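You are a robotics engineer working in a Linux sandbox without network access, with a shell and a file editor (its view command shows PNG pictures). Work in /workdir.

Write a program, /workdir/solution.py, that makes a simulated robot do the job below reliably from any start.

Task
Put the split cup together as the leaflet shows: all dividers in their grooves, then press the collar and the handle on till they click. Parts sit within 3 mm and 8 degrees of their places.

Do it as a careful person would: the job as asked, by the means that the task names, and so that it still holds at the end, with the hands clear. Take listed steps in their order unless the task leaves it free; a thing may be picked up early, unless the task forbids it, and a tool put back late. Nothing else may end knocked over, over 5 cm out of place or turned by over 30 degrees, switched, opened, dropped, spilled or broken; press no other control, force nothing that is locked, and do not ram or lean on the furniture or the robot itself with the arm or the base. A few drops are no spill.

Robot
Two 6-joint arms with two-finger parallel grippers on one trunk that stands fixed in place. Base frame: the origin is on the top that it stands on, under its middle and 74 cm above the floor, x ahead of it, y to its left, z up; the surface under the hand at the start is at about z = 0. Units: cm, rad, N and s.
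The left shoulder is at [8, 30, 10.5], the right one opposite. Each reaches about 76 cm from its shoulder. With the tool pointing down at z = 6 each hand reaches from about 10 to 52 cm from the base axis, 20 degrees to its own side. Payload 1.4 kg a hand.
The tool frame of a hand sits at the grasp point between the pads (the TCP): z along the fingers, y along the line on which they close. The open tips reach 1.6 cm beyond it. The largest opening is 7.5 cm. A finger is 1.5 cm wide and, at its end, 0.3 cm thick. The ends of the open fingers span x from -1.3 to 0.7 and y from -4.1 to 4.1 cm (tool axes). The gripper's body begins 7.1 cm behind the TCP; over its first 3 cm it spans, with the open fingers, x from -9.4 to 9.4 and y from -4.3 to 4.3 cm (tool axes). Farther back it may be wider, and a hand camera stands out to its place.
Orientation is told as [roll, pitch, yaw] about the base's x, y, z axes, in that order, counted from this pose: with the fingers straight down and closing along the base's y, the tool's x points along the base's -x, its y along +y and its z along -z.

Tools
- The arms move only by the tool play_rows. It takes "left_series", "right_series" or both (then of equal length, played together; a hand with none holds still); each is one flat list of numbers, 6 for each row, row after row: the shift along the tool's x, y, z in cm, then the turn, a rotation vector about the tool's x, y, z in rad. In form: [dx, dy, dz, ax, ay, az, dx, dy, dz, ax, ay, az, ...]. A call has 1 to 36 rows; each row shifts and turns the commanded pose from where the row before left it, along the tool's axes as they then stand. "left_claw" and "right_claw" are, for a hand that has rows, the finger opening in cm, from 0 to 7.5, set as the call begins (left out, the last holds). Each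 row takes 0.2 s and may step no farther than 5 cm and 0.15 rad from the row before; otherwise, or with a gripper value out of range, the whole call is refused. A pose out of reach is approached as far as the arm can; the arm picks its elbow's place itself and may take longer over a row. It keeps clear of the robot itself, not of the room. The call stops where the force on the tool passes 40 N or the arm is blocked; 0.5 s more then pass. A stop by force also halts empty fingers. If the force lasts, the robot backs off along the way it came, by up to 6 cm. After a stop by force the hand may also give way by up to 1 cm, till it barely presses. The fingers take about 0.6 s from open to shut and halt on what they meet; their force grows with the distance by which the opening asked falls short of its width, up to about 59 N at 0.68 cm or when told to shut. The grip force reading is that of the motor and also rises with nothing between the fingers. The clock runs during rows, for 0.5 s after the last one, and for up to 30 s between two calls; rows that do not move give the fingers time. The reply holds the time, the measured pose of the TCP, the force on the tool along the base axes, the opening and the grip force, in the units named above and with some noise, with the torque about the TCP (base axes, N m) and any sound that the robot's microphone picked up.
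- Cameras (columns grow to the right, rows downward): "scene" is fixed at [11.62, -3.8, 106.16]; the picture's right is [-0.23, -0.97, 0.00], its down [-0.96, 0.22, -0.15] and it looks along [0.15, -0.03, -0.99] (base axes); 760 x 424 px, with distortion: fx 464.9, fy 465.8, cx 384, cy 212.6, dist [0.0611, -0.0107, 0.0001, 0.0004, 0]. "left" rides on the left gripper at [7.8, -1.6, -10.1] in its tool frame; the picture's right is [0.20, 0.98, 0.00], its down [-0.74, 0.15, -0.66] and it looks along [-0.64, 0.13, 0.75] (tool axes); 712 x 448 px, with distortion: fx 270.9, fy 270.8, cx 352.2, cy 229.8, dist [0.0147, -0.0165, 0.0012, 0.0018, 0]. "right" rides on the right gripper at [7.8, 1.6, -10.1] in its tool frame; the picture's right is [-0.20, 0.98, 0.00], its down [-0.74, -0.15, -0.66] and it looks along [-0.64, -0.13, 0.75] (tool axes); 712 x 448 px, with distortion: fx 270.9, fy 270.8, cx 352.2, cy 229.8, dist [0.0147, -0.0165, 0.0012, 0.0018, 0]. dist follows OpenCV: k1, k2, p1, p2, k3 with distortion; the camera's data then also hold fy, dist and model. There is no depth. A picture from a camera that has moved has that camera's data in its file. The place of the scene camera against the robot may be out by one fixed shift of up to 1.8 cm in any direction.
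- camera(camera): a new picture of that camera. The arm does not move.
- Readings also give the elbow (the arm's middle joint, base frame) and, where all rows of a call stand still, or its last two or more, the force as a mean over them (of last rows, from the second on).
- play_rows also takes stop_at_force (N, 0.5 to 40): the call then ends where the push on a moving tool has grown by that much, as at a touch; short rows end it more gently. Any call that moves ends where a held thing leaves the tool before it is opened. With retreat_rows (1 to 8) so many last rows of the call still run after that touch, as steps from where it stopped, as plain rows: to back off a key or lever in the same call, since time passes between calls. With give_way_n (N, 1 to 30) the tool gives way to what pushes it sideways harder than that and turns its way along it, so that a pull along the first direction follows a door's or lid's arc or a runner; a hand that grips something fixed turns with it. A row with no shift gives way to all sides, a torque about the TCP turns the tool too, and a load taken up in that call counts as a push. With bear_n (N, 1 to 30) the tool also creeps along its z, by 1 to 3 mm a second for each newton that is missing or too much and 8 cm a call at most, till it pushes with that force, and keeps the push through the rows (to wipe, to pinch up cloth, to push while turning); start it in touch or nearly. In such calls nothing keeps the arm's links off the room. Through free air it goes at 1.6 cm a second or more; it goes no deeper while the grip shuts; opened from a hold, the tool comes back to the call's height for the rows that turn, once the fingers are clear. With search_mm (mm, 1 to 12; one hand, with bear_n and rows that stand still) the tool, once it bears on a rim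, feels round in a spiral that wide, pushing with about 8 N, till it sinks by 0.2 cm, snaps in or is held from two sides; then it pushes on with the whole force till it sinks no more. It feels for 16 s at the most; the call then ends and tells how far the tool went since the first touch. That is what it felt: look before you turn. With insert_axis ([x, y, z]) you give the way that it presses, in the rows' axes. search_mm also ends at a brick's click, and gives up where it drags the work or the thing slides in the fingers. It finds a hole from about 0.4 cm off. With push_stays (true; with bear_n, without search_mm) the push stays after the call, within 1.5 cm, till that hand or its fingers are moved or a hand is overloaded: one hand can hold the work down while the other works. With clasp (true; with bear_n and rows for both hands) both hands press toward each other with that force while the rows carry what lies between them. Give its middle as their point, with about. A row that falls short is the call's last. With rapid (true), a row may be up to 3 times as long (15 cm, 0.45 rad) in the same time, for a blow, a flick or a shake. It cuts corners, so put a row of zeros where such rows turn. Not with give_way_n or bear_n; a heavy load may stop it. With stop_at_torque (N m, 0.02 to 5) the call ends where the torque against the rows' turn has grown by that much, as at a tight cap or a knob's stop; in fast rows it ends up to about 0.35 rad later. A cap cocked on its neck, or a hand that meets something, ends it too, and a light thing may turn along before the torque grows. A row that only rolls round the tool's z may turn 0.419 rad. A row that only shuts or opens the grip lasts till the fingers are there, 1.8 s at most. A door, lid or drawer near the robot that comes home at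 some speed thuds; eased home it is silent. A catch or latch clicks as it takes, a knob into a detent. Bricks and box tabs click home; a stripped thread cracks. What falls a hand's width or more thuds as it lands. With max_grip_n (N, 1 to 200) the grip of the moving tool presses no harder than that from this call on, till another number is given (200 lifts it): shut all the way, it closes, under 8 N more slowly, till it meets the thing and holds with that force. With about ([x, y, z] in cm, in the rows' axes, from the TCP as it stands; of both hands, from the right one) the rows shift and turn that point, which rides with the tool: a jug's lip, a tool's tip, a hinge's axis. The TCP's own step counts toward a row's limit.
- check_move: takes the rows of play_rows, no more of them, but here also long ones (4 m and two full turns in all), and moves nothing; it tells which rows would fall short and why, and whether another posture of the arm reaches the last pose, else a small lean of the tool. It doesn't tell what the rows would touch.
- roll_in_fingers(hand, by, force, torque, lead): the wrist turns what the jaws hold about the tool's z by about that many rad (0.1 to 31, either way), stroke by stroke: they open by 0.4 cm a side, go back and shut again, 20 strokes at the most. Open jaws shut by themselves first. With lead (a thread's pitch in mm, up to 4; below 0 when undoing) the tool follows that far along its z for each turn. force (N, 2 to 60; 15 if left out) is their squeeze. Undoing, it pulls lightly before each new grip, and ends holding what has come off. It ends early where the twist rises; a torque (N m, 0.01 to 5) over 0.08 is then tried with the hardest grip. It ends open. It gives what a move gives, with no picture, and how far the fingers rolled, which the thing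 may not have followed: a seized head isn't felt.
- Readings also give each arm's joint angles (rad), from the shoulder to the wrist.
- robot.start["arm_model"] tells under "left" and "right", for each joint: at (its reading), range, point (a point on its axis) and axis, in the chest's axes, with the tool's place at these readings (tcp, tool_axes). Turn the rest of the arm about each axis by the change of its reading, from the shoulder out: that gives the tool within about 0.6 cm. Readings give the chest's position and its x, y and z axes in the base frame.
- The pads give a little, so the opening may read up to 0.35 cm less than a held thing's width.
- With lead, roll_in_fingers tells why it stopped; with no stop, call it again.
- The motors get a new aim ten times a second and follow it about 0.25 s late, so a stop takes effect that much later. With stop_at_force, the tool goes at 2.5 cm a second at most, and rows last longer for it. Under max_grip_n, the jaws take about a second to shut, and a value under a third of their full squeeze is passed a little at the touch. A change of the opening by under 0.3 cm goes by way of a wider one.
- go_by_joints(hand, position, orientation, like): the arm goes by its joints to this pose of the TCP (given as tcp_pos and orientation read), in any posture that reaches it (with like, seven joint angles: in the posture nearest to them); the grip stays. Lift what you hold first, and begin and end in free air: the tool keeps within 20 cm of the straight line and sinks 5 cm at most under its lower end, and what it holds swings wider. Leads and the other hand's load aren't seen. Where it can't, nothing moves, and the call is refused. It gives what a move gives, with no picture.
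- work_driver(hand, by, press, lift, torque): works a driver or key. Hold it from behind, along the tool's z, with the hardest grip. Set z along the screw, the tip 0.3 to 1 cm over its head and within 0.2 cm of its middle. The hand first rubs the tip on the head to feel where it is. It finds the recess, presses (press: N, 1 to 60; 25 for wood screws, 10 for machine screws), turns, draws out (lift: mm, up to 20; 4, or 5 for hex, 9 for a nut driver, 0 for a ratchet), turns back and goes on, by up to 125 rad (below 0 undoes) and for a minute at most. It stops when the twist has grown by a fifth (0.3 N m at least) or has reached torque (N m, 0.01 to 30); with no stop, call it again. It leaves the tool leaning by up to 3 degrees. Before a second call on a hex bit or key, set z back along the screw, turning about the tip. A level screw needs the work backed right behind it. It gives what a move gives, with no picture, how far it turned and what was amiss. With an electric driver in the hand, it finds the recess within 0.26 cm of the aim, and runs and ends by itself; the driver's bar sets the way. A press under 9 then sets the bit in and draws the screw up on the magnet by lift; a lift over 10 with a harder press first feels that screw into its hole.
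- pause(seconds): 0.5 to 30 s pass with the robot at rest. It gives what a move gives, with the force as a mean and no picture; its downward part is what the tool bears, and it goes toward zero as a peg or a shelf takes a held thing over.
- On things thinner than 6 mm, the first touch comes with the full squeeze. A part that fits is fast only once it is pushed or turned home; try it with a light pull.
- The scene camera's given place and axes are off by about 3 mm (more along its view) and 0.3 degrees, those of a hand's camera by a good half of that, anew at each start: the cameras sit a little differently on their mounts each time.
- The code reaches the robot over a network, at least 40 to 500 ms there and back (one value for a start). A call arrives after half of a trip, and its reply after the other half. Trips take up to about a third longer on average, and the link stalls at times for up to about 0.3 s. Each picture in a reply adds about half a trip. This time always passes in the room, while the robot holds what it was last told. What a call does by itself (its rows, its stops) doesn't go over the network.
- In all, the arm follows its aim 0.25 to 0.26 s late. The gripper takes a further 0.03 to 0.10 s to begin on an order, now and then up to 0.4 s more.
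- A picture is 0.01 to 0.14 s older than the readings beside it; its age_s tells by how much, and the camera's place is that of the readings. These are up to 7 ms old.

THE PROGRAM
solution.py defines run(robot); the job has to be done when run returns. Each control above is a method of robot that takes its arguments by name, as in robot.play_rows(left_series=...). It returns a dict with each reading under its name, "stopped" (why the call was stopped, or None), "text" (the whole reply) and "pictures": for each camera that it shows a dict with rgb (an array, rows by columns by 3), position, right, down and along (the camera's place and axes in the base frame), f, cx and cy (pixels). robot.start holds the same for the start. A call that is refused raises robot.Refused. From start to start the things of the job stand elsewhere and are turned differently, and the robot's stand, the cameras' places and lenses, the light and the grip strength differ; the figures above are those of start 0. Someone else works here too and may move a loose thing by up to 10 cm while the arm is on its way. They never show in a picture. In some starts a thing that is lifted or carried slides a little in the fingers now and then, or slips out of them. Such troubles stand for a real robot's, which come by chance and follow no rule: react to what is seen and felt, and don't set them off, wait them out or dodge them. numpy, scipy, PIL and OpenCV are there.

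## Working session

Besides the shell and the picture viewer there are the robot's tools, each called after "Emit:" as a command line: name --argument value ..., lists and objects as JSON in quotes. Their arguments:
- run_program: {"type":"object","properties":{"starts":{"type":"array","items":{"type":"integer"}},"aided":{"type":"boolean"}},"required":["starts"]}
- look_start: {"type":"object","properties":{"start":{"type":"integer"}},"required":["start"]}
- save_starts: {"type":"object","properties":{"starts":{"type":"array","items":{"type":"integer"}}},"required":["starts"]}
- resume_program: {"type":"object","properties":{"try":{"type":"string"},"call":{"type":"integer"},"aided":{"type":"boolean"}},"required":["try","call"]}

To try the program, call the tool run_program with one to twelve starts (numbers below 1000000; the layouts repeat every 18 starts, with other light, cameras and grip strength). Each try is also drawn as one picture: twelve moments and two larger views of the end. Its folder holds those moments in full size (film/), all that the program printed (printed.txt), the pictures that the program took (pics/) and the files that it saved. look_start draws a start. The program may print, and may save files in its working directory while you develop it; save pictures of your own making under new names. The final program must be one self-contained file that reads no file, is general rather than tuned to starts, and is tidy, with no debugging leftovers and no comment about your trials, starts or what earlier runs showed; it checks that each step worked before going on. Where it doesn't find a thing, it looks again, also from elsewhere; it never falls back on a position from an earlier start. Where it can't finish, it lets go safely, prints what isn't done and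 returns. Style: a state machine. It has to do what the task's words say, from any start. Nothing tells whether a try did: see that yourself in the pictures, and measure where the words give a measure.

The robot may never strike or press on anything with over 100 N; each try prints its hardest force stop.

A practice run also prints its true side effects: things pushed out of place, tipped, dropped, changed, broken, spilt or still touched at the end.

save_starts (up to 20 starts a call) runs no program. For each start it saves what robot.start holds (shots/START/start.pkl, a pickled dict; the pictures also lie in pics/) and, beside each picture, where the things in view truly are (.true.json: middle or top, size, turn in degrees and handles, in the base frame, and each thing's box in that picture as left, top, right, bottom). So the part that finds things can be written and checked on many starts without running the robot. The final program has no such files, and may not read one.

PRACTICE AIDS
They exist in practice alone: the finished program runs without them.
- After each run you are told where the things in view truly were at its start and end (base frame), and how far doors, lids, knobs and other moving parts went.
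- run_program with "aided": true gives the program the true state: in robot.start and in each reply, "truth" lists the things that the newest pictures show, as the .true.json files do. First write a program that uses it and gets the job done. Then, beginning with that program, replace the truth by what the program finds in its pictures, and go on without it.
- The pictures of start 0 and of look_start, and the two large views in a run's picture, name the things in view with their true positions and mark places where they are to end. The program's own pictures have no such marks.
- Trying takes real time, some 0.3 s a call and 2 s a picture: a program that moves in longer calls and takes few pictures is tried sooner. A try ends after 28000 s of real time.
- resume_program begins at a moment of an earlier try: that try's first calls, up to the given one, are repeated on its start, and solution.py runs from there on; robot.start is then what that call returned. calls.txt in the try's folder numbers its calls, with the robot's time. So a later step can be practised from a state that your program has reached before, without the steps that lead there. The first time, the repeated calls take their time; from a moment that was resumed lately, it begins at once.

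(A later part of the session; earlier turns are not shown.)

```bash
cd /workdir; cat src/a_math.py src/b_solid.py src/c_kit.py
```

```text
"""Assembles the split cup: dividers into their grooves, then the collar, then the handle.

The arms' readings are off by some degrees, so every fine move is steered by the hand cameras:
solid models of the parts are fitted to the edges in the pictures. Lengths are in cm, angles in rad.
"""
from dataclasses import dataclass, field, replace
from itertools import count, islice, product
from operator import itemgetter

import cv2
import numpy as np
from numpy import pi, radians
from numpy.linalg import inv, norm
from scipy.optimize import least_squares
from scipy.sparse.csgraph import dijkstra
from scipy.spatial import ConvexHull

by_score = itemgetter(0)


# ---------------------------------------------------------------- rigid motions

def rot(vector):
    return cv2.Rodrigues(np.array(vector, float))[0]


def rx(angle):
    return rot([angle, 0, 0])


def ry(angle):
    return rot([0, angle, 0])


def rz(angle):
    return rot([0, 0, angle])


def rotvec(R):
    skew = np.array([R[2, 1] - R[1, 2], R[0, 2] - R[2, 0], R[1, 0] - R[0, 1]]) / 2
    sine, cosine = norm(skew), (np.trace(R) - 1) / 2
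    if sine < 1e-6:
        return skew if cosine > 0 else cv2.Rodrigues(np.array(R))[0].ravel()
    return skew / sine * np.arctan2(sine, cosine)


def pose(p=(0, 0, 0), R=np.eye(3)):
    T = np.eye(4)
    T[:3, :3], T[:3, 3] = R, p
    return T


def apply(T, points):
    return np.asarray(points, float) @ T[:3, :3].T + T[:3, 3]


def shifted(T, by):
    return pose(T[:3, 3] + by, T[:3, :3])


def nudge(T, twist):
    """T moved by a shift and a turn along its own axes."""
    return T @ pose(twist[:3], rot(twist[3:]))


def twist_between(A, B):
    D = inv(A) @ B
    return np.r_[D[:3, 3], rotvec(D[:3, :3])]


def blend(A, B, share):
    return nudge(A, twist_between(A, B) * share)


def adjoint(T):
    R, (x, y, z) = T[:3, :3], T[:3, 3]
    return np.block([[R, np.array([[0, -z, y], [z, 0, -x], [-y, x, 0]]) @ R], [np.zeros((3, 3)), R]])


def spread(shift, turn):
    """Covariance of a pose from the standard deviations along and about its axes."""
    return np.diag(np.r_[np.broadcast_to(shift, 3), np.broadcast_to(turn, 3)] ** 2)


def carry_spread(cov, source, target):
    """The covariance of the frame `source`, told in the frame `target` that is fixed to it."""
    A = adjoint(inv(target) @ source)
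    return A @ cov @ A.T


def yaw_of(T):
    return np.arctan2(T[1, 0], T[0, 0])


def unit(v):
    return v / (norm(v, axis=-1, keepdims=True) + 1e-12)


# ---------------------------------------------------------------- solids

def box(x0, x1, y0, y1, z0, z1):
    return np.array([[x, y, z] for x in (x0, x1) for y in (y0, y1) for z in (z0, z1)], float)


def prism(outline, axis, low, high):
    """A convex outline in the two other axes, drawn out along `axis`."""
    return np.vstack([np.insert(np.array(outline, float), axis, level, axis=1) for level in (low, high)])


def mirrored(piece, axis):
    return piece * np.where(np.arange(3) == axis, -1, 1)


class Solid:
    """A union of convex pieces, with points along its edges.

    `shade` names the picture channel in which the solid stands out from what lies behind it.
    With `creases`, edges between a well lit face and a shaded one count too.
    `rounding` is the radius of the real thing's edges.
    """

    def __init__(self, pieces, shade=None, creases=False, step=0.25, rounding=0.0):
        self.shade, self.rounding = shade, rounding
        self.corners = np.vstack(pieces)
        self.low, self.high = self.corners.min(0), self.corners.max(0)
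        self.middle = (self.low + self.high) / 2
        self.radius = norm(self.corners - self.middle, axis=1).max()
        hulls = [ConvexHull(piece) for piece in pieces]
        faces = [np.unique(hull.equations.round(6) + 0.0, axis=0) for hull in hulls]
        most = max(map(len, faces))
        self.planes = np.array([np.vstack([f] + [f[:1]] * (most - len(f))) for f in faces])
        self._sample_edges(hulls, step)
        self.probes = np.vstack([self.corners, self.points])
        self.probes = self.probes[np.unique((self.probes / 0.5).round(), axis=0, return_index=True)[1]]
        self.probes = np.unique(np.vstack([self.probes, self.corners]), axis=0)
        self.creases, self._lighter = creases, {}

    def _sample_edges(self, hulls, step):
        rows, first = [], 0
        for hull in hulls:
            for a, neighbours in enumerate(hull.neighbors):
                for b in neighbours[neighbours > a]:
                    na, nb = hull.equations[a, :3], hull.equations[b, :3]
                    if na @ nb < 0.999:
                        i, j = np.intersect1d(hull.simplices[a], hull.simplices[b])
                        count = max(1, round(norm(hull.points[i] - hull.points[j]) / step))
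                        rows += [(first + i, first + j, (k + 0.5) / count, *na, *nb) for k in range(count)]
            first += len(hull.points)
        rows = np.array(rows)
        start, end = self.corners[rows[:, 0].astype(int)], self.corners[rows[:, 1].astype(int)]
        points, na, nb = start + (end - start) * rows[:, 2:3], rows[:, 3:6], rows[:, 6:9]
        cosine = np.sum(na * nb, axis=1, keepdims=True)
        free = ((self.distance(points + 0.02 * unit(nb - cosine * na) - 0.002 * na) > 0)
                & (self.distance(points + 0.02 * unit(na - cosine * nb) - 0.002 * nb) > 0))
        self.points, self.tangents = points[free], unit(end - start)[free]
        self.normals = np.stack([na, nb], axis=1)[free]

    def _light(self, face, sky):
        """The share of the sky's light that falls on one of the two faces beside each edge point."""
        mine, other = self.normals[:, face], self.normals[:, 1 - face]
        spots = self.points + 0.01 * mine - 0.12 * unit(other - mine * np.sum(mine * other, axis=1)[:, None])
        return sum(np.clip(mine @ d, 0, 1) * ~self.hides(200 * d, spots) for d in sky) / norm(sky.sum(0))

    def lighter(self, up):
        """How much more light the first face beside each edge point gets than the second."""
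        key = tuple(np.round(1.3 * up))
        if key not in self._lighter:
            sky = np.array([rz(k * pi / 6) @ ry(slant) @ [0, 0, 1] for k in range(12) for slant in (0.4, 0.9, 1.3)])
            sky = sky @ (rz(np.arctan2(key[1], key[0])) @ ry(np.arccos(key[2] / norm(key)))).T
            self._lighter[key] = self._light(0, sky) - self._light(1, sky) if self.creases else np.zeros(len(self.points))
        return self._lighter[key]

    def rounded(self, index, facing):
        """These edge points, moved to where the rounded edge faces that way."""
        a, b = np.moveaxis(self.normals[index], 1, 0)
        return self.points[index] + self.rounding * (facing - (a + b) / (1 + np.sum(a * b, axis=1, keepdims=True)))

    def distance(self, points):
        """A lower bound of each point's distance to the solid; negative inside."""
        levels = points @ self.planes[..., :3].reshape(-1, 3).T + self.planes[..., 3].ravel()
        return levels.reshape(len(points), *self.planes.shape[:2]).max(2).min(1)

    def hides(self, eye, points, grow=0.0):
        """Which of the points the solid hides from the eye (all in the solid's frame)."""
        rays = points - eye
        nearest = np.clip(rays @ (self.middle - eye) / np.sum(rays ** 2, axis=1), 0, 1)
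        close = norm(eye + rays * nearest[:, None] - self.middle, axis=1) < self.radius + grow + 0.1
        hidden = np.zeros(len(points), bool)
        if close.any():
            level = self.planes[..., :3] @ eye + self.planes[..., 3] - grow
            rate = (rays[close] @ self.planes[..., :3].reshape(-1, 3).T).reshape(-1, *level.shape)
            at = -level / np.where(np.abs(rate) < 1e-9, 1e-9, rate)
            enter = np.where(rate <= -1e-9, at, 0).max(2)
            leave = np.where(rate > -1e-9, at, 1).min(2)
            hidden[close] = (np.minimum(leave, 1) - enter > 1e-4).any(1)
        return hidden


def gap(bodies, others, enough=3.0):
    """The least distance between two lists of (solid, pose), or `enough` if it is more."""
    least = enough
    for a, A in bodies:
        for b, B in others:
            if norm(apply(A, a.middle) - apply(B, b.middle)) - a.radius - b.radius < least:
                for probe, solid, T in ((a, b, inv(B) @ A), (b, a, inv(A) @ B)):
                    points = apply(T, probe.probes)
                    points = points[np.all((points > solid.low - least) & (points < solid.high + least), axis=1)]
                    if len(points):
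                        least = min(least, solid.distance(points).min())
                        if least < -0.35:
                            return least
    return least


def clear_of(points, others, margin):
    """Which rows of a table of points keep the margin from all the (solid, pose)."""
    clear = np.ones(len(points), bool)
    for solid, T in others:
        local = apply(inv(T), points)
        near = np.all((local > solid.low - margin) & (local < solid.high + margin), axis=2) & clear[:, None]
        if near.any():
            near[near] = solid.distance(local[near]) < margin
            clear &= ~near.any(1)
    return clear
# ---------------------------------------------------------------- the kit
# The cup's frame: origin under its middle, x toward the lug. The board's frame is that of the nest.

HERE = np.eye(4)
BOARD_TOP = 1.8
GROOVE_PITCH = 1.675


def walls(a, b, thickness, corner, height):
    cut, x, y = 0.293 * corner, a - thickness, b - thickness
    end = prism([(x, -y), (a - cut, cut - b), (a, corner - b), (a, b - corner), (a - cut, b - cut), (x, y)], 2, 0, height)
    side = prism([(-x, y), (cut - a, b - cut), (corner - a, b), (a - corner, b), (a - cut, b - cut), (x, y)], 2, 0, height)
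    return [end, mirrored(end, 0), side, mirrored(side, 1)]


def cup_pieces():
    pieces = walls(4.3, 4.5, 0.31, 0.45, 7.0) + [box(-3.99, 3.99, -4.19, 4.19, 0, 0.4)]
    for k in range(-2, 3):
        a, b = (k - 0.5) * GROOVE_PITCH + 0.183, (k + 0.5) * GROOVE_PITCH - 0.183
        rib = prism([(a, 0.4), (b, 0.4), (b, 6.45), (b - 0.05, 6.55), (a + 0.05, 6.55), (a, 6.45)], 0, 3.6, 3.99)
        pieces += [rib, mirrored(rib, 0)]
    cheek = box(5.0, 6.0, 0.5, 0.89, 2.18, 5.0)
    return pieces + [box(4.3, 5.0, -0.89, 0.89, 2.18, 5.0), box(6.0, 6.39, -0.89, 0.89, 2.18, 5.0), cheek, mirrored(cheek, 1)]


def divider_pieces(height):
    """Origin in the middle of the lower edge, x along it."""
    body = [(3.62, 0), (3.92, 0.3), (3.92, 6.3), (3.82, 6.4)]
    tab = [(1.56, 6.4), (1.56, height - 0.25), (1.31, height)]
    return [prism(half + [(-x, z) for x, z in half], 1, -0.14, 0.14) for half in (body, tab)]


def collar_pieces():
    """Origin in the middle of the skirt's lower rim, the spout toward -x."""
    sided = [box(-4.36, 4.36, 4.0, 4.55, 1.0, 1.4),
             prism([(-7.25, 1.39), (-4.42, 4.36), (-4.28, 4.22), (-7.11, 1.25)], 2, 1.4, 1.68),
             prism([(-4.42, 4.36), (-3.55, 4.64), (-3.55, 4.44), (-4.28, 4.22)], 2, 1.4, 1.68)]
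    spout = prism([(-4.56, 4.26), (-7.31, 1.31), (-7.31, -1.31), (-4.56, -4.26)], 2, 1.22, 1.4)
    ends = [box(3.51, 4.36, -4.0, 4.0, 1.0, 1.4), box(-4.36, -3.47, -4.0, 4.0, 1.0, 1.4), spout]
    return walls(4.66, 4.85, 0.3, 0.7, 1.4) + ends + sided + [mirrored(piece, 1) for piece in sided]


def handle_pieces():
    """Origin at the root of the peg, which points along -z; x toward the bar."""
    return [box(-0.56, 4.38, -0.78, 0.78, 0, 1.29), box(3.1, 4.38, -0.78, 0.78, -4.23, 0),
            box(-0.5, 0.5, -0.5, 0.5, -2.18, 0)]


@dataclass
class Grip:
    """The tool's pose in a part's frame, the width it grips and the opening it comes with."""
    tool: np.ndarray
    width: float
    opening: float
    cost: float
    number: int = field(default_factory=count().__next__)


def pinches(point, closing, approach, depth, width, opening, tilts=(0, 15, 30, -15), best=0, cost=0.0):
    """Grips about one point, with the camera on either side. The fingertips pass the point by `depth`.

    A positive tilt (degrees) lowers the camera's side of the hand.
    """
    grips = []
    for y in (np.array(closing), -np.array(closing)):
        for tilt in tilts:
            t = radians(tilt)
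            R = np.c_[np.cross(y, approach), y, approach] @ ry(-t)
            tip = np.array(point) + R[:, 2] * (depth - 0.65 * abs(np.sin(t))) / np.cos(t)
            grips.append(Grip(pose(tip - R @ [0.25, 0, 1.6], R), width, opening, cost + abs(tilt - best) / 60))
    return grips


@dataclass
class Kind:
    """A sort of part.

    `rests` are the ways it can lie (the first `usual` of them when laid out by hand),
    `seating` the grips that can put it in and `carrying` the others.
    Its `lead` point meets the cup `entry` above the seat, and must then be aligned within `tolerance`
    (a twist); `wiggle` is how much it may be swung along x and y to find its way in.
    `pressing` are the ways to press it till it clicks. `twin` is a turn that leaves it looking the same.
    `depth_doubt` is the share by which one picture may misjudge its distance.
    """
    solid: Solid
    rests: list
    seating: list = field(default_factory=list)
    carrying: list = field(default_factory=list)
    pressing: list = field(default_factory=list)
    lead: tuple = (0, 0, 0)
    entry: float = 0.0
    tolerance: tuple = ()
    wiggle: tuple = ()
    twin: np.ndarray = None
    usual: int = 1
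    depth_doubt: float = 0.004

    def resting(self, R, x, y, level):
        """The pose, turned by R, with its middle over (x, y) and its lowest point at this level."""
        corners = self.solid.corners @ R.T
        return pose(np.r_[[x, y] - (R @ self.solid.middle)[:2], level - corners[:, 2].min()], R)

    def alike(self, A, B, shift, turn):
        """Whether two poses come to the same, within this shift of the middle and this turn."""
        middle = pose(self.solid.middle)
        offs = [twist_between(T @ middle, B @ middle) for T in ([A] if self.twin is None else [A, A @ self.twin])]
        return any(norm(off[:3]) < shift and norm(off[3:]) < turn for off in offs)

    def turned(self, T, angle):
        """The pose, turned about the vertical through its middle."""
        middle = pose(apply(T, self.solid.middle))
        return middle @ pose(R=rz(angle)) @ inv(middle) @ T


X, Y, Z = np.eye(3)


def divider_kind(height, shade):
    seating = [grip for z in (8.0, 9.0) if z < height - 0.5
               for grip in pinches((0, 0, z), Y, -Z, 0.9, 0.28, 2.6, (15, 20, 25, 30, 35, 40, 45), best=30)]
    carrying = [grip for side in (Y, -Y) for x in (2.8, -2.8) for grip in pinches((x, 0, 3.2), Z, side, 0.1, 6.4, 7.5)]
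    carrying += [grip for side in (Y, -Y) for grip in pinches((0, 0, 7.4), X, side, 0.1, 3.12, 5.0, cost=0.3)]
    carrying += [grip for side in (X, -X) for grip in pinches(3.1 * side + 3.2 * Z, Y, -side, 0.7, 0.28, 2.6)]
    carrying += pinches((0, 0, 0.8), Y, Z, 0.7, 0.28, 2.6)
    return Kind(Solid(divider_pieces(height), shade), [rx(pi / 2), rx(0)], seating, carrying, entry=6.15,
                tolerance=(0.12, 0.06, 0.15, 0.025, 0.025, 0.015), wiggle=(0.0, 0.5), twin=pose(R=rz(pi)))


def collar_kind():
    tilts = (0, 10, 20, 30, -10)
    seating = [grip for y in (4.4, -4.4) for x in (0, 1.5, -1.5)
               for grip in pinches((x, y, 1.0), Y, -Z, 0.65, 0.87, 2.4, tilts, best=15, cost=abs(x) / 6)]
    carrying = pinches((4.05, 0, 1.0), X, -Z, 0.7, 1.16, 2.8, tilts)
    carrying += [grip for y in (4.7, -4.7) for grip in pinches((0, y, 0.4), Y, Z, 0.55, 0.3, 2.4)]
    pressing = pinches((0, 0, 1.4), X, -Z, -0.1, 7.5, 7.5, (0, 10, 20, 30, -10, -20))
    return Kind(Solid(collar_pieces(), "dark", True), [rx(0), rx(pi) @ ry(-0.03)], seating, carrying, pressing,
                entry=1.0, tolerance=(0.08, 0.08, 0.15, 0.02, 0.02, 0.015), wiggle=(0.4, 0.4))


def handle_kind():
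    seating = pinches((2.0, 0, 0.65), Y, -Z, 0.7, 1.6, 3.4, (0, 10, 20, 30, 40), best=20)
    carrying, tilts = [], (0, 10, 20, 30, -10, -20, -30)
    for side in (Y, -Y):
        carrying += pinches((3.74, 0, -3.25), X, side, 0.55, 1.35, 3.0, tilts)
        carrying += pinches((1.91, 0, 0.5), X, side, 0.55, 4.96, 7.0, cost=0.2)
        carrying += pinches((0, 0, -0.45), Z, side, 0.55, 3.47, 5.4, cost=0.4)
        carrying += pinches((3.74, 0, -1.47), Z, side, 0.55, 5.52, 7.3, cost=0.4)
    pressing = [grip for closing in (X, Y) for grip in pinches((0.3, 0, 1.29), closing, -Z, -0.1, 0, 0, tilts)]
    rests = [rx(pi / 2), rx(-pi / 2), ry(-0.53), rx(pi), ry(pi / 2)]
    return Kind(Solid(handle_pieces(), "dark", True, 0.2, 0.3), rests, seating, carrying, pressing, lead=(0, 0, -2.18),
                entry=2.15, tolerance=(0.07, 0.07, 0.15, 0.03, 0.03, 0.03), wiggle=(0.4, 0.4), usual=3, depth_doubt=0.02)


CUP = Kind(Solid(cup_pieces(), "light", True), [rx(0)])
TALL, SHORT = divider_kind(10.8, "teal"), divider_kind(9.0, "pink")
COLLAR, HANDLE = collar_kind(), handle_kind()

# In the leaflet's order: name, kind, seat in the cup, and the holder on the board that it may stand in.
STEPS = [
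    ("first tall divider", TALL, pose((0, 0.5 * GROOVE_PITCH, 0.4)), pose((-14, -3, 0))),
    ("second tall divider", TALL, pose((0, -0.5 * GROOVE_PITCH, 0.4)), pose((-26, 4, 0))),
    ("first short divider", SHORT, pose((0, 1.5 * GROOVE_PITCH, 0.4)), pose((-14, 4, 0))),
    ("second short divider", SHORT, pose((0, -1.5 * GROOVE_PITCH, 0.4)), pose((-26, -3, 0))),
    ("collar", COLLAR, pose((0, 0, 6.0)), None),
    ("handle", HANDLE, pose((5.5, 0, 5.05)), None),
]
HOLDERS = [holder for *_, holder in STEPS if holder is not None]

NEST = Solid(walls(5.2, 5.4, 0.8, 0.1, 0.8), step=0.6)
HOLDER = Solid([box(-2.9, 2.9, 0.2, 1.0, 0, 1.5), box(-2.9, 2.9, -1.0, -0.2, 0, 1.5)], step=0.6)
FITTINGS = [(NEST, HERE), (Solid([box(-1.1, 1.1, -1.1, 1.1, 0, 5.0)], step=0.6), pose((16, 11.5, 0)))]
FITTINGS += [(HOLDER, holder) for holder in HOLDERS]
BOARD = Solid([box(-36, 36, -10, 22, -BOARD_TOP, 0)], step=200)
TABLE = Solid([box(-5, 90, -90, 90, -5, 0)], step=200)
UNSURVEYED = Solid([box(16, 90, -55, 55, 0, 14), box(52, 90, -40, 30, 14, 28)], step=200)
LEAFLET = Solid([prism([(23.5, -2), (36.5, 25), (45, 25), (45, -2)], 0, -27, 27)], step=3)
POLE = Solid([box(-3, 8.5, -6, 6, 0, 11), box(-20, 7, -6, 6, 11, 60)], step=3)
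```

```bash
cd /workdir; cat src/d_view.py; cat src/g_plan.py
```

```text
# ---------------------------------------------------------------- pictures

DICE = np.random.default_rng(1)


@dataclass
class Fit:
    pose: np.ndarray
    cov: np.ndarray
    share: float
    count: int
    misfit: float = 0.0

    @property
    def merit(self):
        """The share of the model's edges that were found, less for few edges and for straying from the prior."""
        return self.share * self.count / (self.count + 8) - 0.006 * max(0.0, self.misfit - 12)


class View:
    """One picture, taken by `eye`. Poses are given in the camera's frame; `frame` is the camera's pose as read."""

    EDGE = 0.012

    def __init__(self, picture, eye):
        self.rgb, self.eye = picture["rgb"], eye
        self.size = np.array(self.rgb.shape[1::-1])
        u, _, v = np.linalg.svd(np.c_[picture["right"], picture["down"], picture["along"]])
        self.frame = pose(picture["position"], u @ v)
        self.focal = np.array([picture["f"], picture.get("fy", picture["f"])])
        self.centre = np.array([picture["cx"], picture["cy"]])
        self.dist = np.array(picture.get("dist", np.zeros(5)), float)
        r, g, b = np.moveaxis(self.rgb.astype(np.float32), 2, 0)
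        grey = 0.3 * r + 0.5 * g + 0.2 * b
        self.level = cv2.GaussianBlur(grey, (0, 0), 2.5) + 0.15 * float(np.median(grey))
        self.channels = {"light": grey, "dark": -np.maximum.reduce([r, g, b]), "teal": (g + b) / 2 - r, "pink": (r + b) / 2 - g}
        self.blockers = []
        self._responses = {}

    def project(self, points):
        x, y = np.moveaxis(points[..., :2] / np.maximum(points[..., 2:], 1e-3), -1, 0)
        k1, k2, p1, p2, k3 = self.dist
        r2 = np.minimum(x * x + y * y, 3.0)
        gain = 1 + r2 * (k1 + r2 * (k2 + r2 * k3))
        u = x * gain + 2 * p1 * x * y + p2 * (r2 + 2 * x * x)
        v = y * gain + p1 * (r2 + 2 * y * y) + 2 * p2 * x * y
        return np.stack([u, v], axis=-1) * self.focal + self.centre

    def rays(self, pixels):
        K = np.array([[self.focal[0], 0, self.centre[0]], [0, self.focal[1], self.centre[1]], [0, 0, 1]])
        flat = cv2.undistortPoints(np.array(pixels, float).reshape(-1, 1, 2), K, self.dist)[:, 0]
        return np.c_[flat, np.ones(len(flat))]

    def open_to_view(self, points, others=(), border=3):
        """Which points lie in the picture and are not behind the hand or the other solids."""
        pixels = self.project(points)
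        seen = (points[:, 2] > 1) & np.all((pixels > border) & (pixels < self.size - 1 - border), axis=1)
        for solid, T, grow in [*self.blockers, *others]:
            back = inv(T)
            seen[seen] = ~solid.hides(back[:3, 3], apply(back, points[seen]), grow)
        return seen

    def edges(self, solid, T, others=(), stride=1):
        """The solid's visible edge points, their pixels, and normals toward the falling channel."""
        eye, lighter = inv(T)[:3, 3], solid.lighter(self.frame[2, :3] @ T[:3, :3])
        facing = np.einsum("nkj,nj->nk", solid.normals, unit(eye - solid.points))
        outline = (facing[:, 0] > 0) != (facing[:, 1] > 0)
        crease = (facing.min(1) > 0) & (np.abs(lighter) > 0.12)
        index = np.flatnonzero(outline | crease)[::stride]
        index = index[self.open_to_view(apply(T, solid.points[index]), others)]
        outward = unit(solid.normals[index].sum(1))
        beside = solid.points[index] + 0.01 * outward
        depth = np.where(outline[index, None] & (solid.shade != "light"), 3.0, 1.0)
        index = index[~solid.hides(eye, eye + (beside - eye) * depth)]
        tangents, outward = solid.tangents[index], unit(solid.normals[index].sum(1))
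        grazing = np.cross(tangents, unit(eye - solid.points[index]))
        facing = unit(grazing) * np.sign(np.sum(grazing * outward, axis=1, keepdims=True))
        points = solid.rounded(index, np.where(outline[index, None], facing, outward))
        side = np.where((lighter[index, None] > 0) == (solid.shade == "light"), solid.normals[index, 1], solid.normals[index, 0])
        away = np.where(outline[index, None], outward, side)
        pixels = self.project(apply(T, points))
        across = unit(self.project(apply(T, points + 0.01 * tangents)) - pixels)[:, ::-1] * [1, -1]
        sign = np.sum((self.project(apply(T, points + 0.01 * away)) - pixels) * across, axis=1)
        kept = 1.15 * norm(grazing, axis=1) > 0.2 + 0.8 * (0.618 * index % 1)
        return points[kept], pixels[kept], (across * np.sign(sign)[:, None])[kept]

    def group_edges(self, members, T, others=(), stride=1):
        for k, (solid, place) in enumerate(members):
            if solid.shade:
                rest = [(s, T @ p, 0.0) for s, p in members[:k] + members[k + 1:]]
                points, pixels, across = self.edges(solid, T @ place, [*others, *rest], stride)
                if len(points):
                    yield solid, place, points, pixels, across

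    def measure(self, shade, pixels, across, reach):
        """Offset and strength of the best edge within `reach` pixels along each normal."""
        offsets = np.arange(-reach - 1.5, reach + 1.6, 0.5)
        sideways = across[:, ::-1] * [1, -1]
        grid = pixels[:, None] + offsets[:, None] * across[:, None]
        profile = sum(cv2.remap(self.channels[shade], (grid + s * sideways[:, None]).astype(np.float32), None,
                                cv2.INTER_CUBIC, borderMode=cv2.BORDER_REPLICATE) for s in (-1, 0, 1)) / 3
        fall = (profile[:, :-4] + profile[:, 1:-3] - profile[:, 3:-1] - profile[:, 4:]) / 3
        level = cv2.remap(self.level, grid[:, 3:-3].astype(np.float32), None, cv2.INTER_LINEAR,
                          borderMode=cv2.BORDER_REPLICATE)
        before, at, after = fall[:, :-2], fall[:, 1:-1], fall[:, 2:]
        contrast = np.where((at >= before) & (at > after), at / level, 0)
        merit = np.minimum(contrast, 0.15) * np.exp(-0.5 * (offsets[3:-3] / (0.8 * reach)) ** 2)
        best = np.arange(len(pixels)), merit.argmax(1)
        curve = np.minimum(before[best] - 2 * at[best] + after[best], -1e-6)
        fine = np.clip(0.5 * (before[best] - after[best]) / curve, -0.5, 0.5)
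        return offsets[3:-3][best[1]] + 0.5 * fine, contrast[best]

    def _linearise(self, members, T, others, reach):
        rows = []
        for solid, place, points, pixels, across in self.group_edges(members, T, others):
            offset, strength = self.measure(solid.shade, pixels, across, reach)
            rows.append(np.c_[apply(place, points), across, pixels + across * offset[:, None], strength])
        return np.vstack(rows) if rows else np.zeros((0, 8))

    def fit(self, members, prior, cov, start=None, others=(), reaches=(6, 4, 2.5, 1.5)):
        """Fits a rigid group of (solid, place) to the picture, weighed against the prior pose."""
        T, weight = prior if start is None else start, inv(cov)
        result = Fit(T, cov, 0.0, 0)
        for reach in reaches:
            rows = self._linearise(members, T, others, reach)
            if len(rows) < 8:
                return Fit(T, cov, 0.0, len(rows))
            points, across, target, strength = rows[:, :3], rows[:, 3:5], rows[:, 5:7], rows[:, 7]
            trust = np.clip((strength - self.EDGE) / 0.06, 0, 1)
            for width in reach * np.array([0.8, 0.55, 0.4, 0.3]):
                seen = apply(T, points)
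                error = np.sum((target - self.project(seen)) * across, axis=1)
                pull = np.c_[across * self.focal, -np.sum(across * self.focal * seen[:, :2], axis=1) / seen[:, 2]]
                pull = pull / seen[:, 2:] @ T[:3, :3]
                jacobian = np.c_[pull, np.cross(points, pull)]
                w = trust / (1 + (error / width) ** 2) ** 2 / (1.0 + 0.3 * reach) ** 2
                normal = jacobian.T @ (jacobian * w[:, None]) + weight
                away = twist_between(prior, T)
                T = nudge(T, np.linalg.solve(normal, jacobian.T @ (w * error) - weight @ away))
            hit = np.clip((strength - self.EDGE) / 0.02, 0, 1) * np.exp(-0.5 * (error / 0.9) ** 2)
            result = Fit(T, inv(normal), float(hit.mean()), len(rows), float(away @ weight @ away))
        return result

    def has_shade(self, solid, T, others):
        """Whether most spots just within the solid's edges have its shade, and no divider's colour instead."""
        _, pixels, across = self.edges(solid, T, others)
        u, v = np.round(pixels - 2 * across).astype(int).T
        tinted = {colour: self.channels[colour][v, u] > 0.16 * self.level[v, u] for colour in ("teal", "pink")}
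        channel = self.channels[solid.shade]
        right = tinted.get(solid.shade, (channel[v, u] > np.median(channel)) & ~tinted["teal"] & ~tinted["pink"])
        return right.sum() > (0.7 if solid.shade == "dark" else 0.45) * len(right)

    def _response(self, shade, scale):
        """How well each place of the reduced picture suits an edge, for 16 directions."""
        if (shade, scale) not in self._responses:
            smooth = cv2.GaussianBlur(self.channels[shade], (0, 0), 0.8)
            gx, gy = (cv2.Sobel(smooth, cv2.CV_32F, *d) / (8 * self.level) for d in ((1, 0), (0, 1)))
            size = np.hypot(gx, gy) + 1e-6
            maps = []
            for angle in np.arange(16) * pi / 8:
                agree = np.clip(-(gx * np.cos(angle) + gy * np.sin(angle)) / size, 0, 1) ** 6
                wide = cv2.dilate((agree * np.clip((size - self.EDGE) / 0.05, 0, 1)).astype(np.float32),
                                  np.ones((scale + 1, scale + 1)))
                maps.append(cv2.GaussianBlur(wide, (0, 0), 0.6 * scale)[::scale, ::scale])
            self._responses[shade, scale] = np.pad(np.array(maps), ((0, 0), (64, 64), (64, 64)))
        return self._responses[shade, scale]

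    def slide(self, members, T, reach, others=(), scale=2, stride=3):
        """Slides the group's outline over the picture; gives the best score and the pose turned there."""
        half = min(int(reach / scale), 63)
        total, count, middle = 0.0, 0, []
        for solid, _, _, pixels, across in self.group_edges(members, T, others, stride):
            windows = np.lib.stride_tricks.sliding_window_view(
                self._response(solid.shade, scale), (2 * half + 1, 2 * half + 1), axis=(1, 2))
            u, v = (np.round(pixels / scale).astype(int) + 64 - half).T
            direction = np.round(np.arctan2(across[:, 1], across[:, 0]) * 8 / pi).astype(int) % 16
            total = total + windows[direction, v, u].sum(0)
            count += len(pixels)
            middle += list(pixels)
        if count < 8:
            return 0.0, T
        v, u = np.unravel_index(np.argmax(total), total.shape)
        middle = np.mean(middle, axis=0)
        a, b = unit(self.rays([middle, middle + scale * np.array([u - half, v - half])]))
        return total[v, u] / (count + 8), pose(R=rot(np.cross(a, b))) @ T

    def locate(self, members, prior, cov, others=()):
        """Like `fit`, but first searches as widely as the prior is unsure."""
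        corners = np.vstack([apply(place, box(*np.c_[solid.low, solid.high].ravel())) for solid, place in members])
        draws = [nudge(prior, twist) for twist in DICE.multivariate_normal(np.zeros(6), cov, 24)]
        moves = np.array([self.project(apply(T, corners)) for T in draws]) - self.project(apply(prior, corners))
        blur = np.median(norm(moves, axis=2))
        warp = np.median(norm(moves - np.median(moves, axis=1, keepdims=True), axis=2))
        best = self.fit(members, prior, cov, others=others, reaches=(6, 4, 2.5, 1.5)[int(blur < 1.5):])
        if blur > 2.5:
            tries = [prior] + draws[:int(max(0, 5 * warp - 5))]
            slid = sorted((self.slide(members, T, 3 * blur + 6, others) for T in tries), key=by_score, reverse=True)
            fits = [self.fit(members, prior, cov, T, others, (6, 5, 4, 2.5, 1.5)) for _, T in slid[:3]]
            best = max([best] + fits, key=lambda fit: fit.merit)
        return best

    def blobs(self, shade, grid, size, others, count):
        """The points of a regular grid around which the picture has most of this shade, at this size in cells."""
        points = grid.reshape(-1, 3)
        seen = self.open_to_view(points, others).reshape(grid.shape[:2]).astype(np.float32)
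        values = cv2.remap(cv2.blur(self.channels[shade], (3, 3)), self.project(grid).astype(np.float32), None, cv2.INTER_LINEAR)
        near, far = (cv2.GaussianBlur(values * seen, (0, 0), s) / (cv2.GaussianBlur(seen, (0, 0), s) + 1e-3)
                     for s in (size, 2.2 * size))
        contrast = (near - far) * cv2.GaussianBlur(seen, (0, 0), size)
        peaks = np.flatnonzero((contrast >= cv2.dilate(contrast, np.ones((9, 9)))) & (contrast > 0.5))
        return points[peaks[np.argsort(-contrast.ravel()[peaks])[:count]]]


# ---------------------------------------------------------------- choosing grips

HOVER = 1.6


@dataclass
class Hold:
    """An arm with a grip on a part at some pose, and how awkward that is."""
    arm: Arm
    grip: Grip
    place: np.ndarray
    cost: float


@dataclass
class Plan:
    """How to pick a part up, and then to seat it, hand it over, or put it down in a handier way."""
    pick: Hold
    cost: float
    seat: Hold = None
    meeting: np.ndarray = None
    spot: np.ndarray = None


def from_above(tool):
    return tool[2, 2] < -0.45


class Planner:
    """Finds grips for one part that leave the joints this `room`; `shunned` ones have failed and count as awkward."""

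    def __init__(self, cell, part, shunned=(), room=JOINT_ROOM):
        self.cell, self.part, self.kind, self.shunned, self.room = cell, part, part.kind, shunned, room
        self.obstacles = cell.fixtures() + cell.things(part)
        self.seats = cell.seats(part)
        self.seatings = [hold for T in self.seats for hold in self.holds(T, self.kind.seating, self.kind.entry + HOVER, 0.5)]
        self._meetings = {}

    def hold(self, arm, grip, place, rise, slack=None):
        """The hold, if the hand reaches it, and `rise` above it, and fits there."""
        T = place @ grip.tool
        room = arm.room(np.array([T, shifted(T, rise * Z)])).min()
        if room < self.room:
            return None
        bodies = arm.bodies(joints_for(arm.shoulder, T), grip.opening if slack is None else grip.width + slack)
        around = self.obstacles + [(self.kind.solid, place)]
        bulk = min(gap(bodies[2:], around, 2.5), gap(bodies[:4], bodies[-1:], 2.5))
        if bulk < 0.35 or gap([(s, shifted(P, 0.1 * Z)) for s, P in bodies[:2]], around, 0.1) < 0.03:
            return None
        fingers = gap(bodies[:2], self.obstacles[3:], 0.8)
        failures = self.shunned.count(grip.number)
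        return Hold(arm, grip, place, grip.cost + 0.04 / room + 0.3 * (2.5 - bulk) + (0.8 - fingers) + 0.8 * failures)

    def holds(self, place, grips, rise, slack=None):
        found = (self.hold(arm, grip, place, rise, slack) for arm in self.cell.arms for grip in grips)
        return sorted(filter(None, found), key=lambda hold: hold.cost)

    def picks(self, place):
        down = [grip for grip in self.kind.seating + self.kind.carrying if from_above(place @ grip.tool)]
        return self.holds(place, down, 2.5)

    def meeting(self, giver, gives, seat):
        """Where in the air the seating hand can take the part from the other one: (cost, pose) or None."""
        key = giver.name, id(gives), id(seat.grip)
        if key not in self._meetings:
            self._meetings[key] = self._find_meeting(giver, gives, seat.arm, seat.grip)
        return self._meetings[key]

    def _find_meeting(self, giver, gives, taker, takes):
        between = gap(giver.hand(gives.tool, gives.width + 1.0), taker.hand(takes.tool, takes.opening), 2.0)
        if between < 0.5:
            return None
        spots = [(x, y, z) for x in (24, 30, 36, 42) for y in (-10, -3, 3, 10) for z in (15, 19, 23)]
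        tools = np.tile(HERE, (len(spots), len(MEETING_AXES), 1, 1))
        tools[..., :3, :3], tools[..., :3, 3] = MEETING_AXES, np.array(spots)[:, None]
        places = tools.reshape(-1, 4, 4) @ inv(takes.tool)
        room = np.minimum.reduce([giver.room(places @ gives.tool), giver.room(places @ gives.tool @ pose(-3 * Z)),
                                  taker.room(places @ takes.tool), taker.room(places @ takes.tool @ pose(-4 * Z))])
        for k in np.argsort(0.01 * places[:, 2, 3] - np.minimum(room, 0.4))[:60]:
            if room[k] < 2 * self.room:
                break
            one = giver.bodies(joints_for(giver.shoulder, places[k] @ gives.tool), gives.width)
            two = taker.bodies(joints_for(taker.shoulder, places[k] @ takes.tool), takes.opening)
            if min(gap(one + two + [(self.kind.solid, places[k])], self.obstacles), gap(one[4:], two), gap(one, two[4:])) >= 3:
                return 0.04 / room[k] + 0.5 * (2.0 - between), places[k]
        return None

    def onward(self, pick, limit=np.inf):
        """The best way to the seat for a part in this hold, if it costs less than the limit."""
        best, tried = None, 0
        for seat in self.seatings:
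            cost = pick.cost + seat.cost
            if seat.arm is pick.arm and seat.grip is pick.grip and cost < limit:
                best, limit = Plan(pick, cost, seat), cost
        for seat in self.seatings:
            cost = pick.cost + seat.cost + 3.0
            if seat.arm is not pick.arm and cost < limit and tried < 4:
                tried += 1
                meeting = self.meeting(pick.arm, pick.grip, seat)
                if meeting and cost + meeting[0] < limit:
                    limit = cost + meeting[0]
                    best = Plan(pick, limit, seat, meeting[1])
        return best

    def from_rest(self, picks, limit=np.inf):
        best = None
        for pick in picks:
            best = self.onward(pick, best.cost if best else limit) or best
        return best

    def spots(self, R):
        """Free places on the board for the part, turned by R and then any way about the vertical."""
        board, solid = self.cell.board.pose, self.kind.solid
        for x, y in ((13, 0), (20, 0), (9, 14), (0, 14), (-9, 13), (-17, 13), (26, 5), (-20, 0.5)):
            centre = apply(board, (x, y, 0))
            for yaw in np.arange(0, 2 * pi, pi / 6):
                spot = self.kind.resting(rz(yaw) @ R, *centre[:2], BOARD_TOP)
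                if gap([(solid, spot)], self.obstacles[3:], 1.0) >= 1.0:
                    yield spot

    def low_spots(self, arm):
        """Free places that the arm reaches with the part, which it tips as little as it must."""
        T = self.part.pose
        for tip in (np.eye(3), rx(0.4), rx(-0.4), ry(0.4), ry(-0.4)):
            for spot in self.spots(tip @ T[:3, :3]):
                tool = spot @ inv(self.part.local)
                if arm.room(np.array([tool, shifted(tool, 2.5 * Z)])).min() > self.room:
                    if gap(arm.bodies(joints_for(arm.shoulder, tool), arm.opening + 0.6), self.obstacles, 0.1) > 0:
                        yield spot

    def set_down(self, picks):
        """The best plan that first lays the part down somewhere else, turned over as little as may be."""
        up = self.part.pose[2, :3]
        for rest in sorted(self.kind.rests[:self.kind.usual], key=lambda rest: -rest[2] @ up):
            best, limit = None, np.inf
            for spot in self.spots(rest):
                downs = (self.hold(pick.arm, pick.grip, spot, 2.5) for pick in picks if from_above(spot @ pick.grip.tool))
                down = next(filter(None, downs), None)
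                if down:
                    pick = next(pick for pick in picks if pick.arm is down.arm and pick.grip is down.grip)
                    then = self.from_rest(self.picks(spot)[:8], limit - pick.cost - down.cost)
                    if then:
                        limit = pick.cost + down.cost + then.cost
                        best = Plan(pick, limit, spot=spot)
            if best:
                return best
        return None

    def plan(self):
        """The best plan for the part as it lies."""
        picks = self.picks(self.part.pose)
        return self.from_rest(picks) or self.set_down(picks)

    def plan_from_hand(self, arm):
        """The best plan for a part that is held already, however it has slid."""
        held = Hold(arm, replace(arm.grip, tool=inv(self.part.local)), self.part.pose, 0.0)
        self.seatings += filter(None, (self.hold(arm, held.grip, seat, self.kind.entry + HOVER, 0.5) for seat in self.seats))
        return self.onward(held) or self.set_down([held])

    def pressing(self):
        return next(iter(self.holds(self.part.pose, self.kind.pressing, 2.5)), None)


MEETING_AXES = np.array([tool_axes(radians(heading), radians(tilt), radians(roll))
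                         for heading in range(-120, 121, 20) for tilt in (15, 35, 55, 75, 95)
                         for roll in range(-90, 91, 30)])
```

```bash
cd /workdir; cat src/e_arm.py
```

```text
# ---------------------------------------------------------------- the arms' geometry

DOWN = np.diag([-1.0, 1.0, -1.0])
JOINT_LOW = np.array([-2.2, -1.536, -1.28, -3.107, -1.536, -2.059])
JOINT_HIGH = np.array([2.2, 2.059, 1.483, -0.035, 1.536, 2.059])
JOINT_ROOM = 0.07
LOW_WEIGHT = np.array([1, 1, 0.2, 1, 1, 1])  # a nearly straight elbow has little reach left
JOINT_REACH = np.array([45, 45, 40, 25, 20, 10])  # how far each joint sweeps the hand, per rad
JOINT_AXES = np.array([Z, Y, Y, Y, X, Z])
LINKS = np.array([(0, 0, 0), (2, 0, 0), (0, 0, 26.4), (24.5, 0, 6), (0, 0, -7.4), (0, 0, 0)])
FLANGE = pose((-4.4, 0, -16.63), DOWN)

FINGER_SECTIONS = [box(-0.4, 0.9, 0, 0.25, 1.55, 1.6), box(-3.3, 0.9, 0, 0.75, -1.35, -1.3),
                   box(-6.8, 0.9, 0, 2.3, -5.05, -5.0), box(-9.4, 0.9, 0, 2.3, -7.0, -6.95)]
FINGER_PIECES = [np.vstack(pair) for pair in zip(FINGER_SECTIONS, FINGER_SECTIONS[1:])]
FINGERS = [Solid(FINGER_PIECES, step=0.6), Solid([mirrored(piece, 1) for piece in FINGER_PIECES], step=0.6)]
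PALM = Solid([box(-9.4, 1.2, -5, 5, -10, -6.2), box(-7.6, -1.2, -3.2, 3.2, -19, -10)], step=1.0)
CAMERA_BODY = Solid([box(5.8, 9.8, -2, 2, -12.5, -8.6), box(-1.2, 7, -1, 1, -13.5, -11)], step=1.0)
LIMBS = {1: Solid([box(-3.8, 3.8, -4, 4, -5, 29)], step=3),
         2: Solid([box(-3.5, 6, -4, 4, -3, 9.5), box(6, 27.5, -3.2, 3.2, 3, 9)], step=2),
         3: Solid([box(-3.5, 3.5, -3.5, 3.5, -10.5, 3)], step=2)}


def tool_axes(heading, tilt, roll=0.0):
    """The fingers lean by `tilt` from straight down toward `heading`."""
    return rz(heading) @ ry(-tilt) @ rz(roll) @ DOWN


def link_frames(shoulder, q):
    """The frame after each joint and, last, the tool's."""
    frames = [pose(shoulder)]
    for link, axis, angle in zip(LINKS, JOINT_AXES, q):
        frames.append(frames[-1] @ pose(link, rot(axis * angle)))
    return frames[1:] + [frames[-1] @ FLANGE]


def joints_for(shoulder, T):
    """Joint angles for one tool pose or a stack of them; the elbow is straight for what is too far."""
    wrist = T[..., :3, 3] - 4.4 * T[..., :3, 0] - 16.63 * T[..., :3, 2] - shoulder
    pan = np.arctan2(wrist[..., 1], wrist[..., 0])
    M = T[..., :3, :3] @ DOWN
    c, s = np.cos(pan)[..., None], np.sin(pan)[..., None]
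    ahead, aside = c * M[..., 0, :] + s * M[..., 1, :], c * M[..., 1, :] - s * M[..., 0, :]
    pitch = np.arctan2(ahead[..., 2], M[..., 2, 2])
    r = np.hypot(wrist[..., 0], wrist[..., 1]) - 2 + 7.4 * np.sin(pitch)
    h = wrist[..., 2] + 7.4 * np.cos(pitch)
    upper, fore, span = 26.4, np.hypot(24.5, 6), np.hypot(r, h)
    span = np.clip(span, 3, upper + fore - 1e-3)
    lift = np.arctan2(r, h) - np.arccos((upper ** 2 + span ** 2 - fore ** 2) / (2 * upper * span))
    bend = pi - np.arccos((upper ** 2 + fore ** 2 - span ** 2) / (2 * upper * fore)) - np.arctan2(24.5, 6)
    return np.stack([pan, lift, bend, pitch - lift - bend, -np.arcsin(np.clip(aside[..., 2], -1, 1)),
                     np.arctan2(aside[..., 0], aside[..., 1])], axis=-1)


def joint_room(q):
    """How far the joints are from their nearest limit."""
    return np.minimum((q - JOINT_LOW) * LOW_WEIGHT, JOINT_HIGH - q).min(-1)


def within_limits(q, room):
    return np.clip(q, JOINT_LOW + room / LOW_WEIGHT, JOINT_HIGH - room)


def gravity_loads(frames):
    """The torque, in N m, that the arm's weight puts on each joint."""
    weights = [(1, (0, 0, 13), 13.7), (2, (12, 0, 5), 8.8), (2, (24.5, 0, 6), 4.9), (6, (-4, 0, -14), 12.8)]
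    loads = np.zeros(6)
    for link, centre, weight in weights:
        for j in range(1, min(link, 4) + 1):
            lever, axis = apply(frames[link], centre) - frames[j][:3, 3], frames[j][:3, :3] @ JOINT_AXES[j]
            loads[j] += weight * (lever[0] * axis[1] - lever[1] * axis[0]) / 100
    return loads


# ---------------------------------------------------------------- estimation

class Guess:
    """A pose together with its dependence on the belief's unknowns (as twists along its own axes)."""

    def __init__(self, T, jacobian):
        self.pose, self.jacobian = T, jacobian

    def __matmul__(self, other):
        return Guess(self.pose @ other.pose, adjoint(inv(other.pose)) @ self.jacobian + other.jacobian)

    def inverse(self):
        return Guess(inv(self.pose), -adjoint(self.pose) @ self.jacobian)


class Belief:
    """A Kalman filter over the arms' errors and the things' poses, in slots of six numbers."""

    SIZE = 108

    def __init__(self):
        self.mean, self.cov, self.used = np.zeros(self.SIZE), np.zeros((self.SIZE, self.SIZE)), 0

    def new_slot(self, deviations):
        slot = slice(self.used, self.used + 6)
        self.used += 6
        self.reset(slot, np.diag(np.square(np.broadcast_to(deviations, 6))))
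        return slot

    def reset(self, slot, cov):
        self.mean[slot] = self.cov[slot] = self.cov[:, slot] = 0
        self.cov[slot, slot] = cov

    def save(self):
        return self.mean.copy(), self.cov.copy()

    def restore(self, saved):
        self.mean[:], self.cov[:] = saved

    def fade(self, slot, keep, added):
        self.mean[slot] *= keep
        self.cov[slot] *= keep
        self.cov[:, slot] *= keep
        self.cov[slot, slot] += added

    def guess(self, anchor, slot):
        return Guess(nudge(anchor, self.mean[slot]), np.eye(self.SIZE)[slot])

    def spread_of(self, guess):
        return guess.jacobian @ self.cov @ guess.jacobian.T

    def absorb(self, guess, prior_cov, fit):
        """Takes in a fit that was made with this guess and covariance as its prior."""
        gain = self.cov @ guess.jacobian.T @ inv(prior_cov)
        self.mean += gain @ twist_between(guess.pose, fit.pose)
        self.cov -= gain @ (prior_cov - fit.cov) @ gain.T
        self.cov = (self.cov + self.cov.T) / 2


class Thing:
    """Something with a pose relative to its parent: the board, the cup, a hand or (None) the base.

    A thing that is `astray` may lie any way up, off the board, or lean on something.
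    """

    def __init__(self, belief, name, kind=None, seat=None, holder=None):
        self.belief, self.name, self.kind, self.seat, self.holder = belief, name, kind, seat, holder
        self.slot = belief.new_slot(1.0)
        self.parent = self.anchor = self.last_seen = None
        self.astray = False

    def put(self, parent, local, cov):
        self.parent, self.anchor = parent, local
        self.belief.reset(self.slot, cov)

    def forget(self, astray=False):
        if self.known:
            self.last_seen = self.pose
        self.parent = self.anchor = None
        self.astray |= astray

    def loosen(self, cov):
        self.belief.fade(self.slot, 1.0, cov)

    @property
    def known(self):
        return self.anchor is not None

    @property
    def local(self):
        return nudge(self.anchor, self.belief.mean[self.slot])

    def guess(self):
        own = self.belief.guess(self.anchor, self.slot)
        return self.parent.guess() @ own if self.parent else own

    @property
    def pose(self):
        return self.parent.pose @ self.local if self.parent else self.local


# ---------------------------------------------------------------- one arm

class Arm:
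    """Joint angles and poses are true ones, as far as known, unless they are called `read` or `aim`."""

    DRIFT = 0.008

    def __init__(self, robot, side, belief):
        self.robot, self.name, self.belief = robot, side, belief
        self.shoulder = np.array([6, 30 if side == "left" else -30, 10.5])
        self.offsets, self.sag = belief.new_slot(0.04), belief.new_slot([0, 0.004, 0.006, 0.015, 0.015, 0])
        self.drift = belief.new_slot(self.DRIFT)
        self.mount_slot = belief.new_slot([0.18] * 3 + [0.005] * 3)
        self.reply, self.load, self.grip, self.clicks = robot.start, None, None, 0
        self.opening = self.reply[side + "_opening"]
        self.aim = self._read_pose()
        self.read = joints_for(self.shoulder, self.aim)
        self.mount = self.mean_mount = inv(self.aim) @ View(robot.start["pictures"][side], self).frame
        self.pictures = 0

    def _read_pose(self):
        roll, pitch, yaw = self.reply[self.name + "_orientation"]
        return pose(self.reply[self.name + "_tcp_pos"], rz(yaw) @ ry(pitch) @ rx(roll) @ DOWN)

    def _note(self, T):
        """Takes a new reading; what was learnt about the place just left fades with the way gone."""
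        q = joints_for(self.shoulder, T)
        way = np.abs(q - self.read)
        keep = np.exp(-norm(way) / 1.5)
        play = 0.0015 ** 2 * np.minimum(way / 0.02, 1)
        self.belief.fade(self.drift, keep, np.diag((1 - keep ** 2) * self.DRIFT ** 2 + play))
        self.read = q

    def _error_map(self, q):
        rows = np.zeros((6, Belief.SIZE))
        rows[:, self.offsets] = rows[:, self.drift] = np.eye(6)
        rows[:, self.sag] = np.diag(gravity_loads(link_frames(self.shoulder, q)) - [0, 6, 4, 0, 0, 0])
        return rows

    def error(self, q):
        return self._error_map(q) @ self.belief.mean

    @property
    def joints(self):
        return self.read + self.error(self.read)

    def tool_at(self, q):
        return link_frames(self.shoulder, q)[-1]

    @property
    def pose(self):
        return self.tool_at(self.joints)

    def guess(self):
        *frames, tool = link_frames(self.shoulder, self.joints)
        columns = [adjoint(inv(tool) @ frame)[:, 3:] @ axis for frame, axis in zip(frames, JOINT_AXES)]
        return Guess(tool, np.array(columns).T @ self._error_map(self.read))

    def camera(self):
        return self.guess() @ self.belief.guess(self.mount, self.mount_slot)

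    def room(self, T):
        """The joints' room to their limits at one tool pose or a stack of them."""
        return joint_room(joints_for(self.shoulder, T) - self.belief.mean[self.offsets])

    def hand(self, T, opening):
        return [(FINGERS[0], T @ pose((0, opening / 2, 0))), (FINGERS[1], T @ pose((0, -opening / 2, 0))),
                (PALM, T), (CAMERA_BODY, T @ pose((0, self.mount[1, 3], 0)))]

    def bodies(self, q=None, opening=None):
        """The hand, the wrist, the forearm and the upper arm."""
        frames = link_frames(self.shoulder, self.joints if q is None else q)
        hand = self.hand(frames[-1], self.opening if opening is None else opening)
        return hand + [(LIMBS[k], frames[k]) for k in (3, 2, 1)]

    def _listen(self, reply):
        heard = [line for line in reply["text"].splitlines() if line.startswith("heard")]
        self.clicks += any("snap" in line or "click" in line for line in heard)
        return reply

    def picture(self):
        view = View(self._listen(self.robot.camera(camera=self.name))["pictures"][self.name], self)
        self.pictures += 1
        self.mean_mount = blend(self.mean_mount, inv(self.tool_at(self.read)) @ view.frame, 1 / self.pictures)
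        self._note(view.frame @ inv(self.mean_mount))
        hand = self.hand(inv(nudge(self.mount, self.belief.mean[self.mount_slot])), self.opening)
        view.blockers = [(solid, T, 0.3) for solid, T in hand[:3]]
        return view

    def _reachable(self, aim):
        q = joints_for(self.shoulder, aim)
        return aim if joint_room(q) > 0.015 else self.tool_at(within_limits(q, 0.015))

    def _play(self, aims, claw=None):
        """Plays read poses as rows. Gives False if the arm was stopped or fell short."""
        options = {} if claw is None else {self.name + "_claw": float(claw)}
        for first in range(0, len(aims), 36):
            chunk = aims[first:first + 36]
            rows = [twist_between(a, b) for a, b in zip([self.aim] + chunk, chunk)]
            self.reply = self._listen(self.robot.play_rows(**{self.name + "_series": np.ravel(rows).tolist()}, **options))
            self.aim, self.opening = chunk[-1], self.reply[self.name + "_opening"]
            self._note(self._read_pose())
            DBG_reply(self)  #DBG
            if self.reply["stopped"] or "out of reach" in self.reply["text"]:
                self.aim = self._read_pose()
                return False
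        return True

    def _to_aim(self, q):
        return self.tool_at(within_limits(q - self.error(q), 0.02))

    def _rows(self, corners, step):
        """Fills in aims between read poses, evenly in the joints."""
        aims = []
        for A, B in zip(corners, corners[1:]):
            a, b = joints_for(self.shoulder, A), joints_for(self.shoulder, B)
            count = 1
            while True:
                leg = [self.tool_at(a + (b - a) * k / count) for k in range(count + 1)]
                strides = np.array([twist_between(u, v) for u, v in zip(leg, leg[1:])])
                worst = max(norm(strides[:, :3], axis=1).max() / step, norm(strides[:, 3:], axis=1).max() / 0.13)
                if worst <= 1:
                    break
                count = int(count * worst) + 1
            aims += leg[1:] + [B]
        return aims

    def travel(self, stops, claw=None, step=3.5):
        """Goes through free air by these joint angles. The servo's present lag is carried along."""
        self.aim = self.tool_at(self.read)
        corners = [self._reachable(self.aim)] + [self._to_aim(q) for q in stops]
        return self._play(corners[:1] + self._rows(corners, step), claw)

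    def go(self, T, step=1.5):
        """A short, straight move of the tool through free air."""
        start = self.pose
        count = int(norm(T[:3, 3] - start[:3, 3]) / step) + 1
        stops = [joints_for(self.shoulder, blend(start, T, (k + 1) / count)) for k in range(count)]
        self.aim = self.tool_at(self.read)
        aims = [self._to_aim(q) for q in stops]
        return self._play(self._fill(aims + aims[-1:]))

    def _fill(self, aims):
        filled, aims = [], [self._reachable(aim) for aim in [self.aim] + aims]
        for a, b in zip(aims, aims[1:]):
            twist = twist_between(a, b)
            count = int(max(norm(twist[:3]) / 3, norm(twist[3:]) / 0.1)) + 1
            filled += [blend(a, b, (k + 1) / count) for k in range(count)]
        return filled if aims[0] is self.aim else aims[:1] + filled

    def steer(self, twists):
        """Moves the aim on from where it is, also in touch: each twist, in the tool's axes, counts from here."""
        return self._play(self._fill([nudge(self.aim, twist) for twist in twists]))

    def set_fingers(self, opening):
        return self._play(self._fill([self.aim] * 4), opening)

    def grips(self, grip):
        """Whether the shut fingers stand as far apart as that grip's width."""
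        return max(0.09, grip.width - 0.6) < self.opening < grip.width + 0.4

    @property
    def lag(self):
        """How far the aim lies beyond the reading, in the base's axes."""
        return self.aim[:3, 3] - self.tool_at(self.read)[:3, 3]
```

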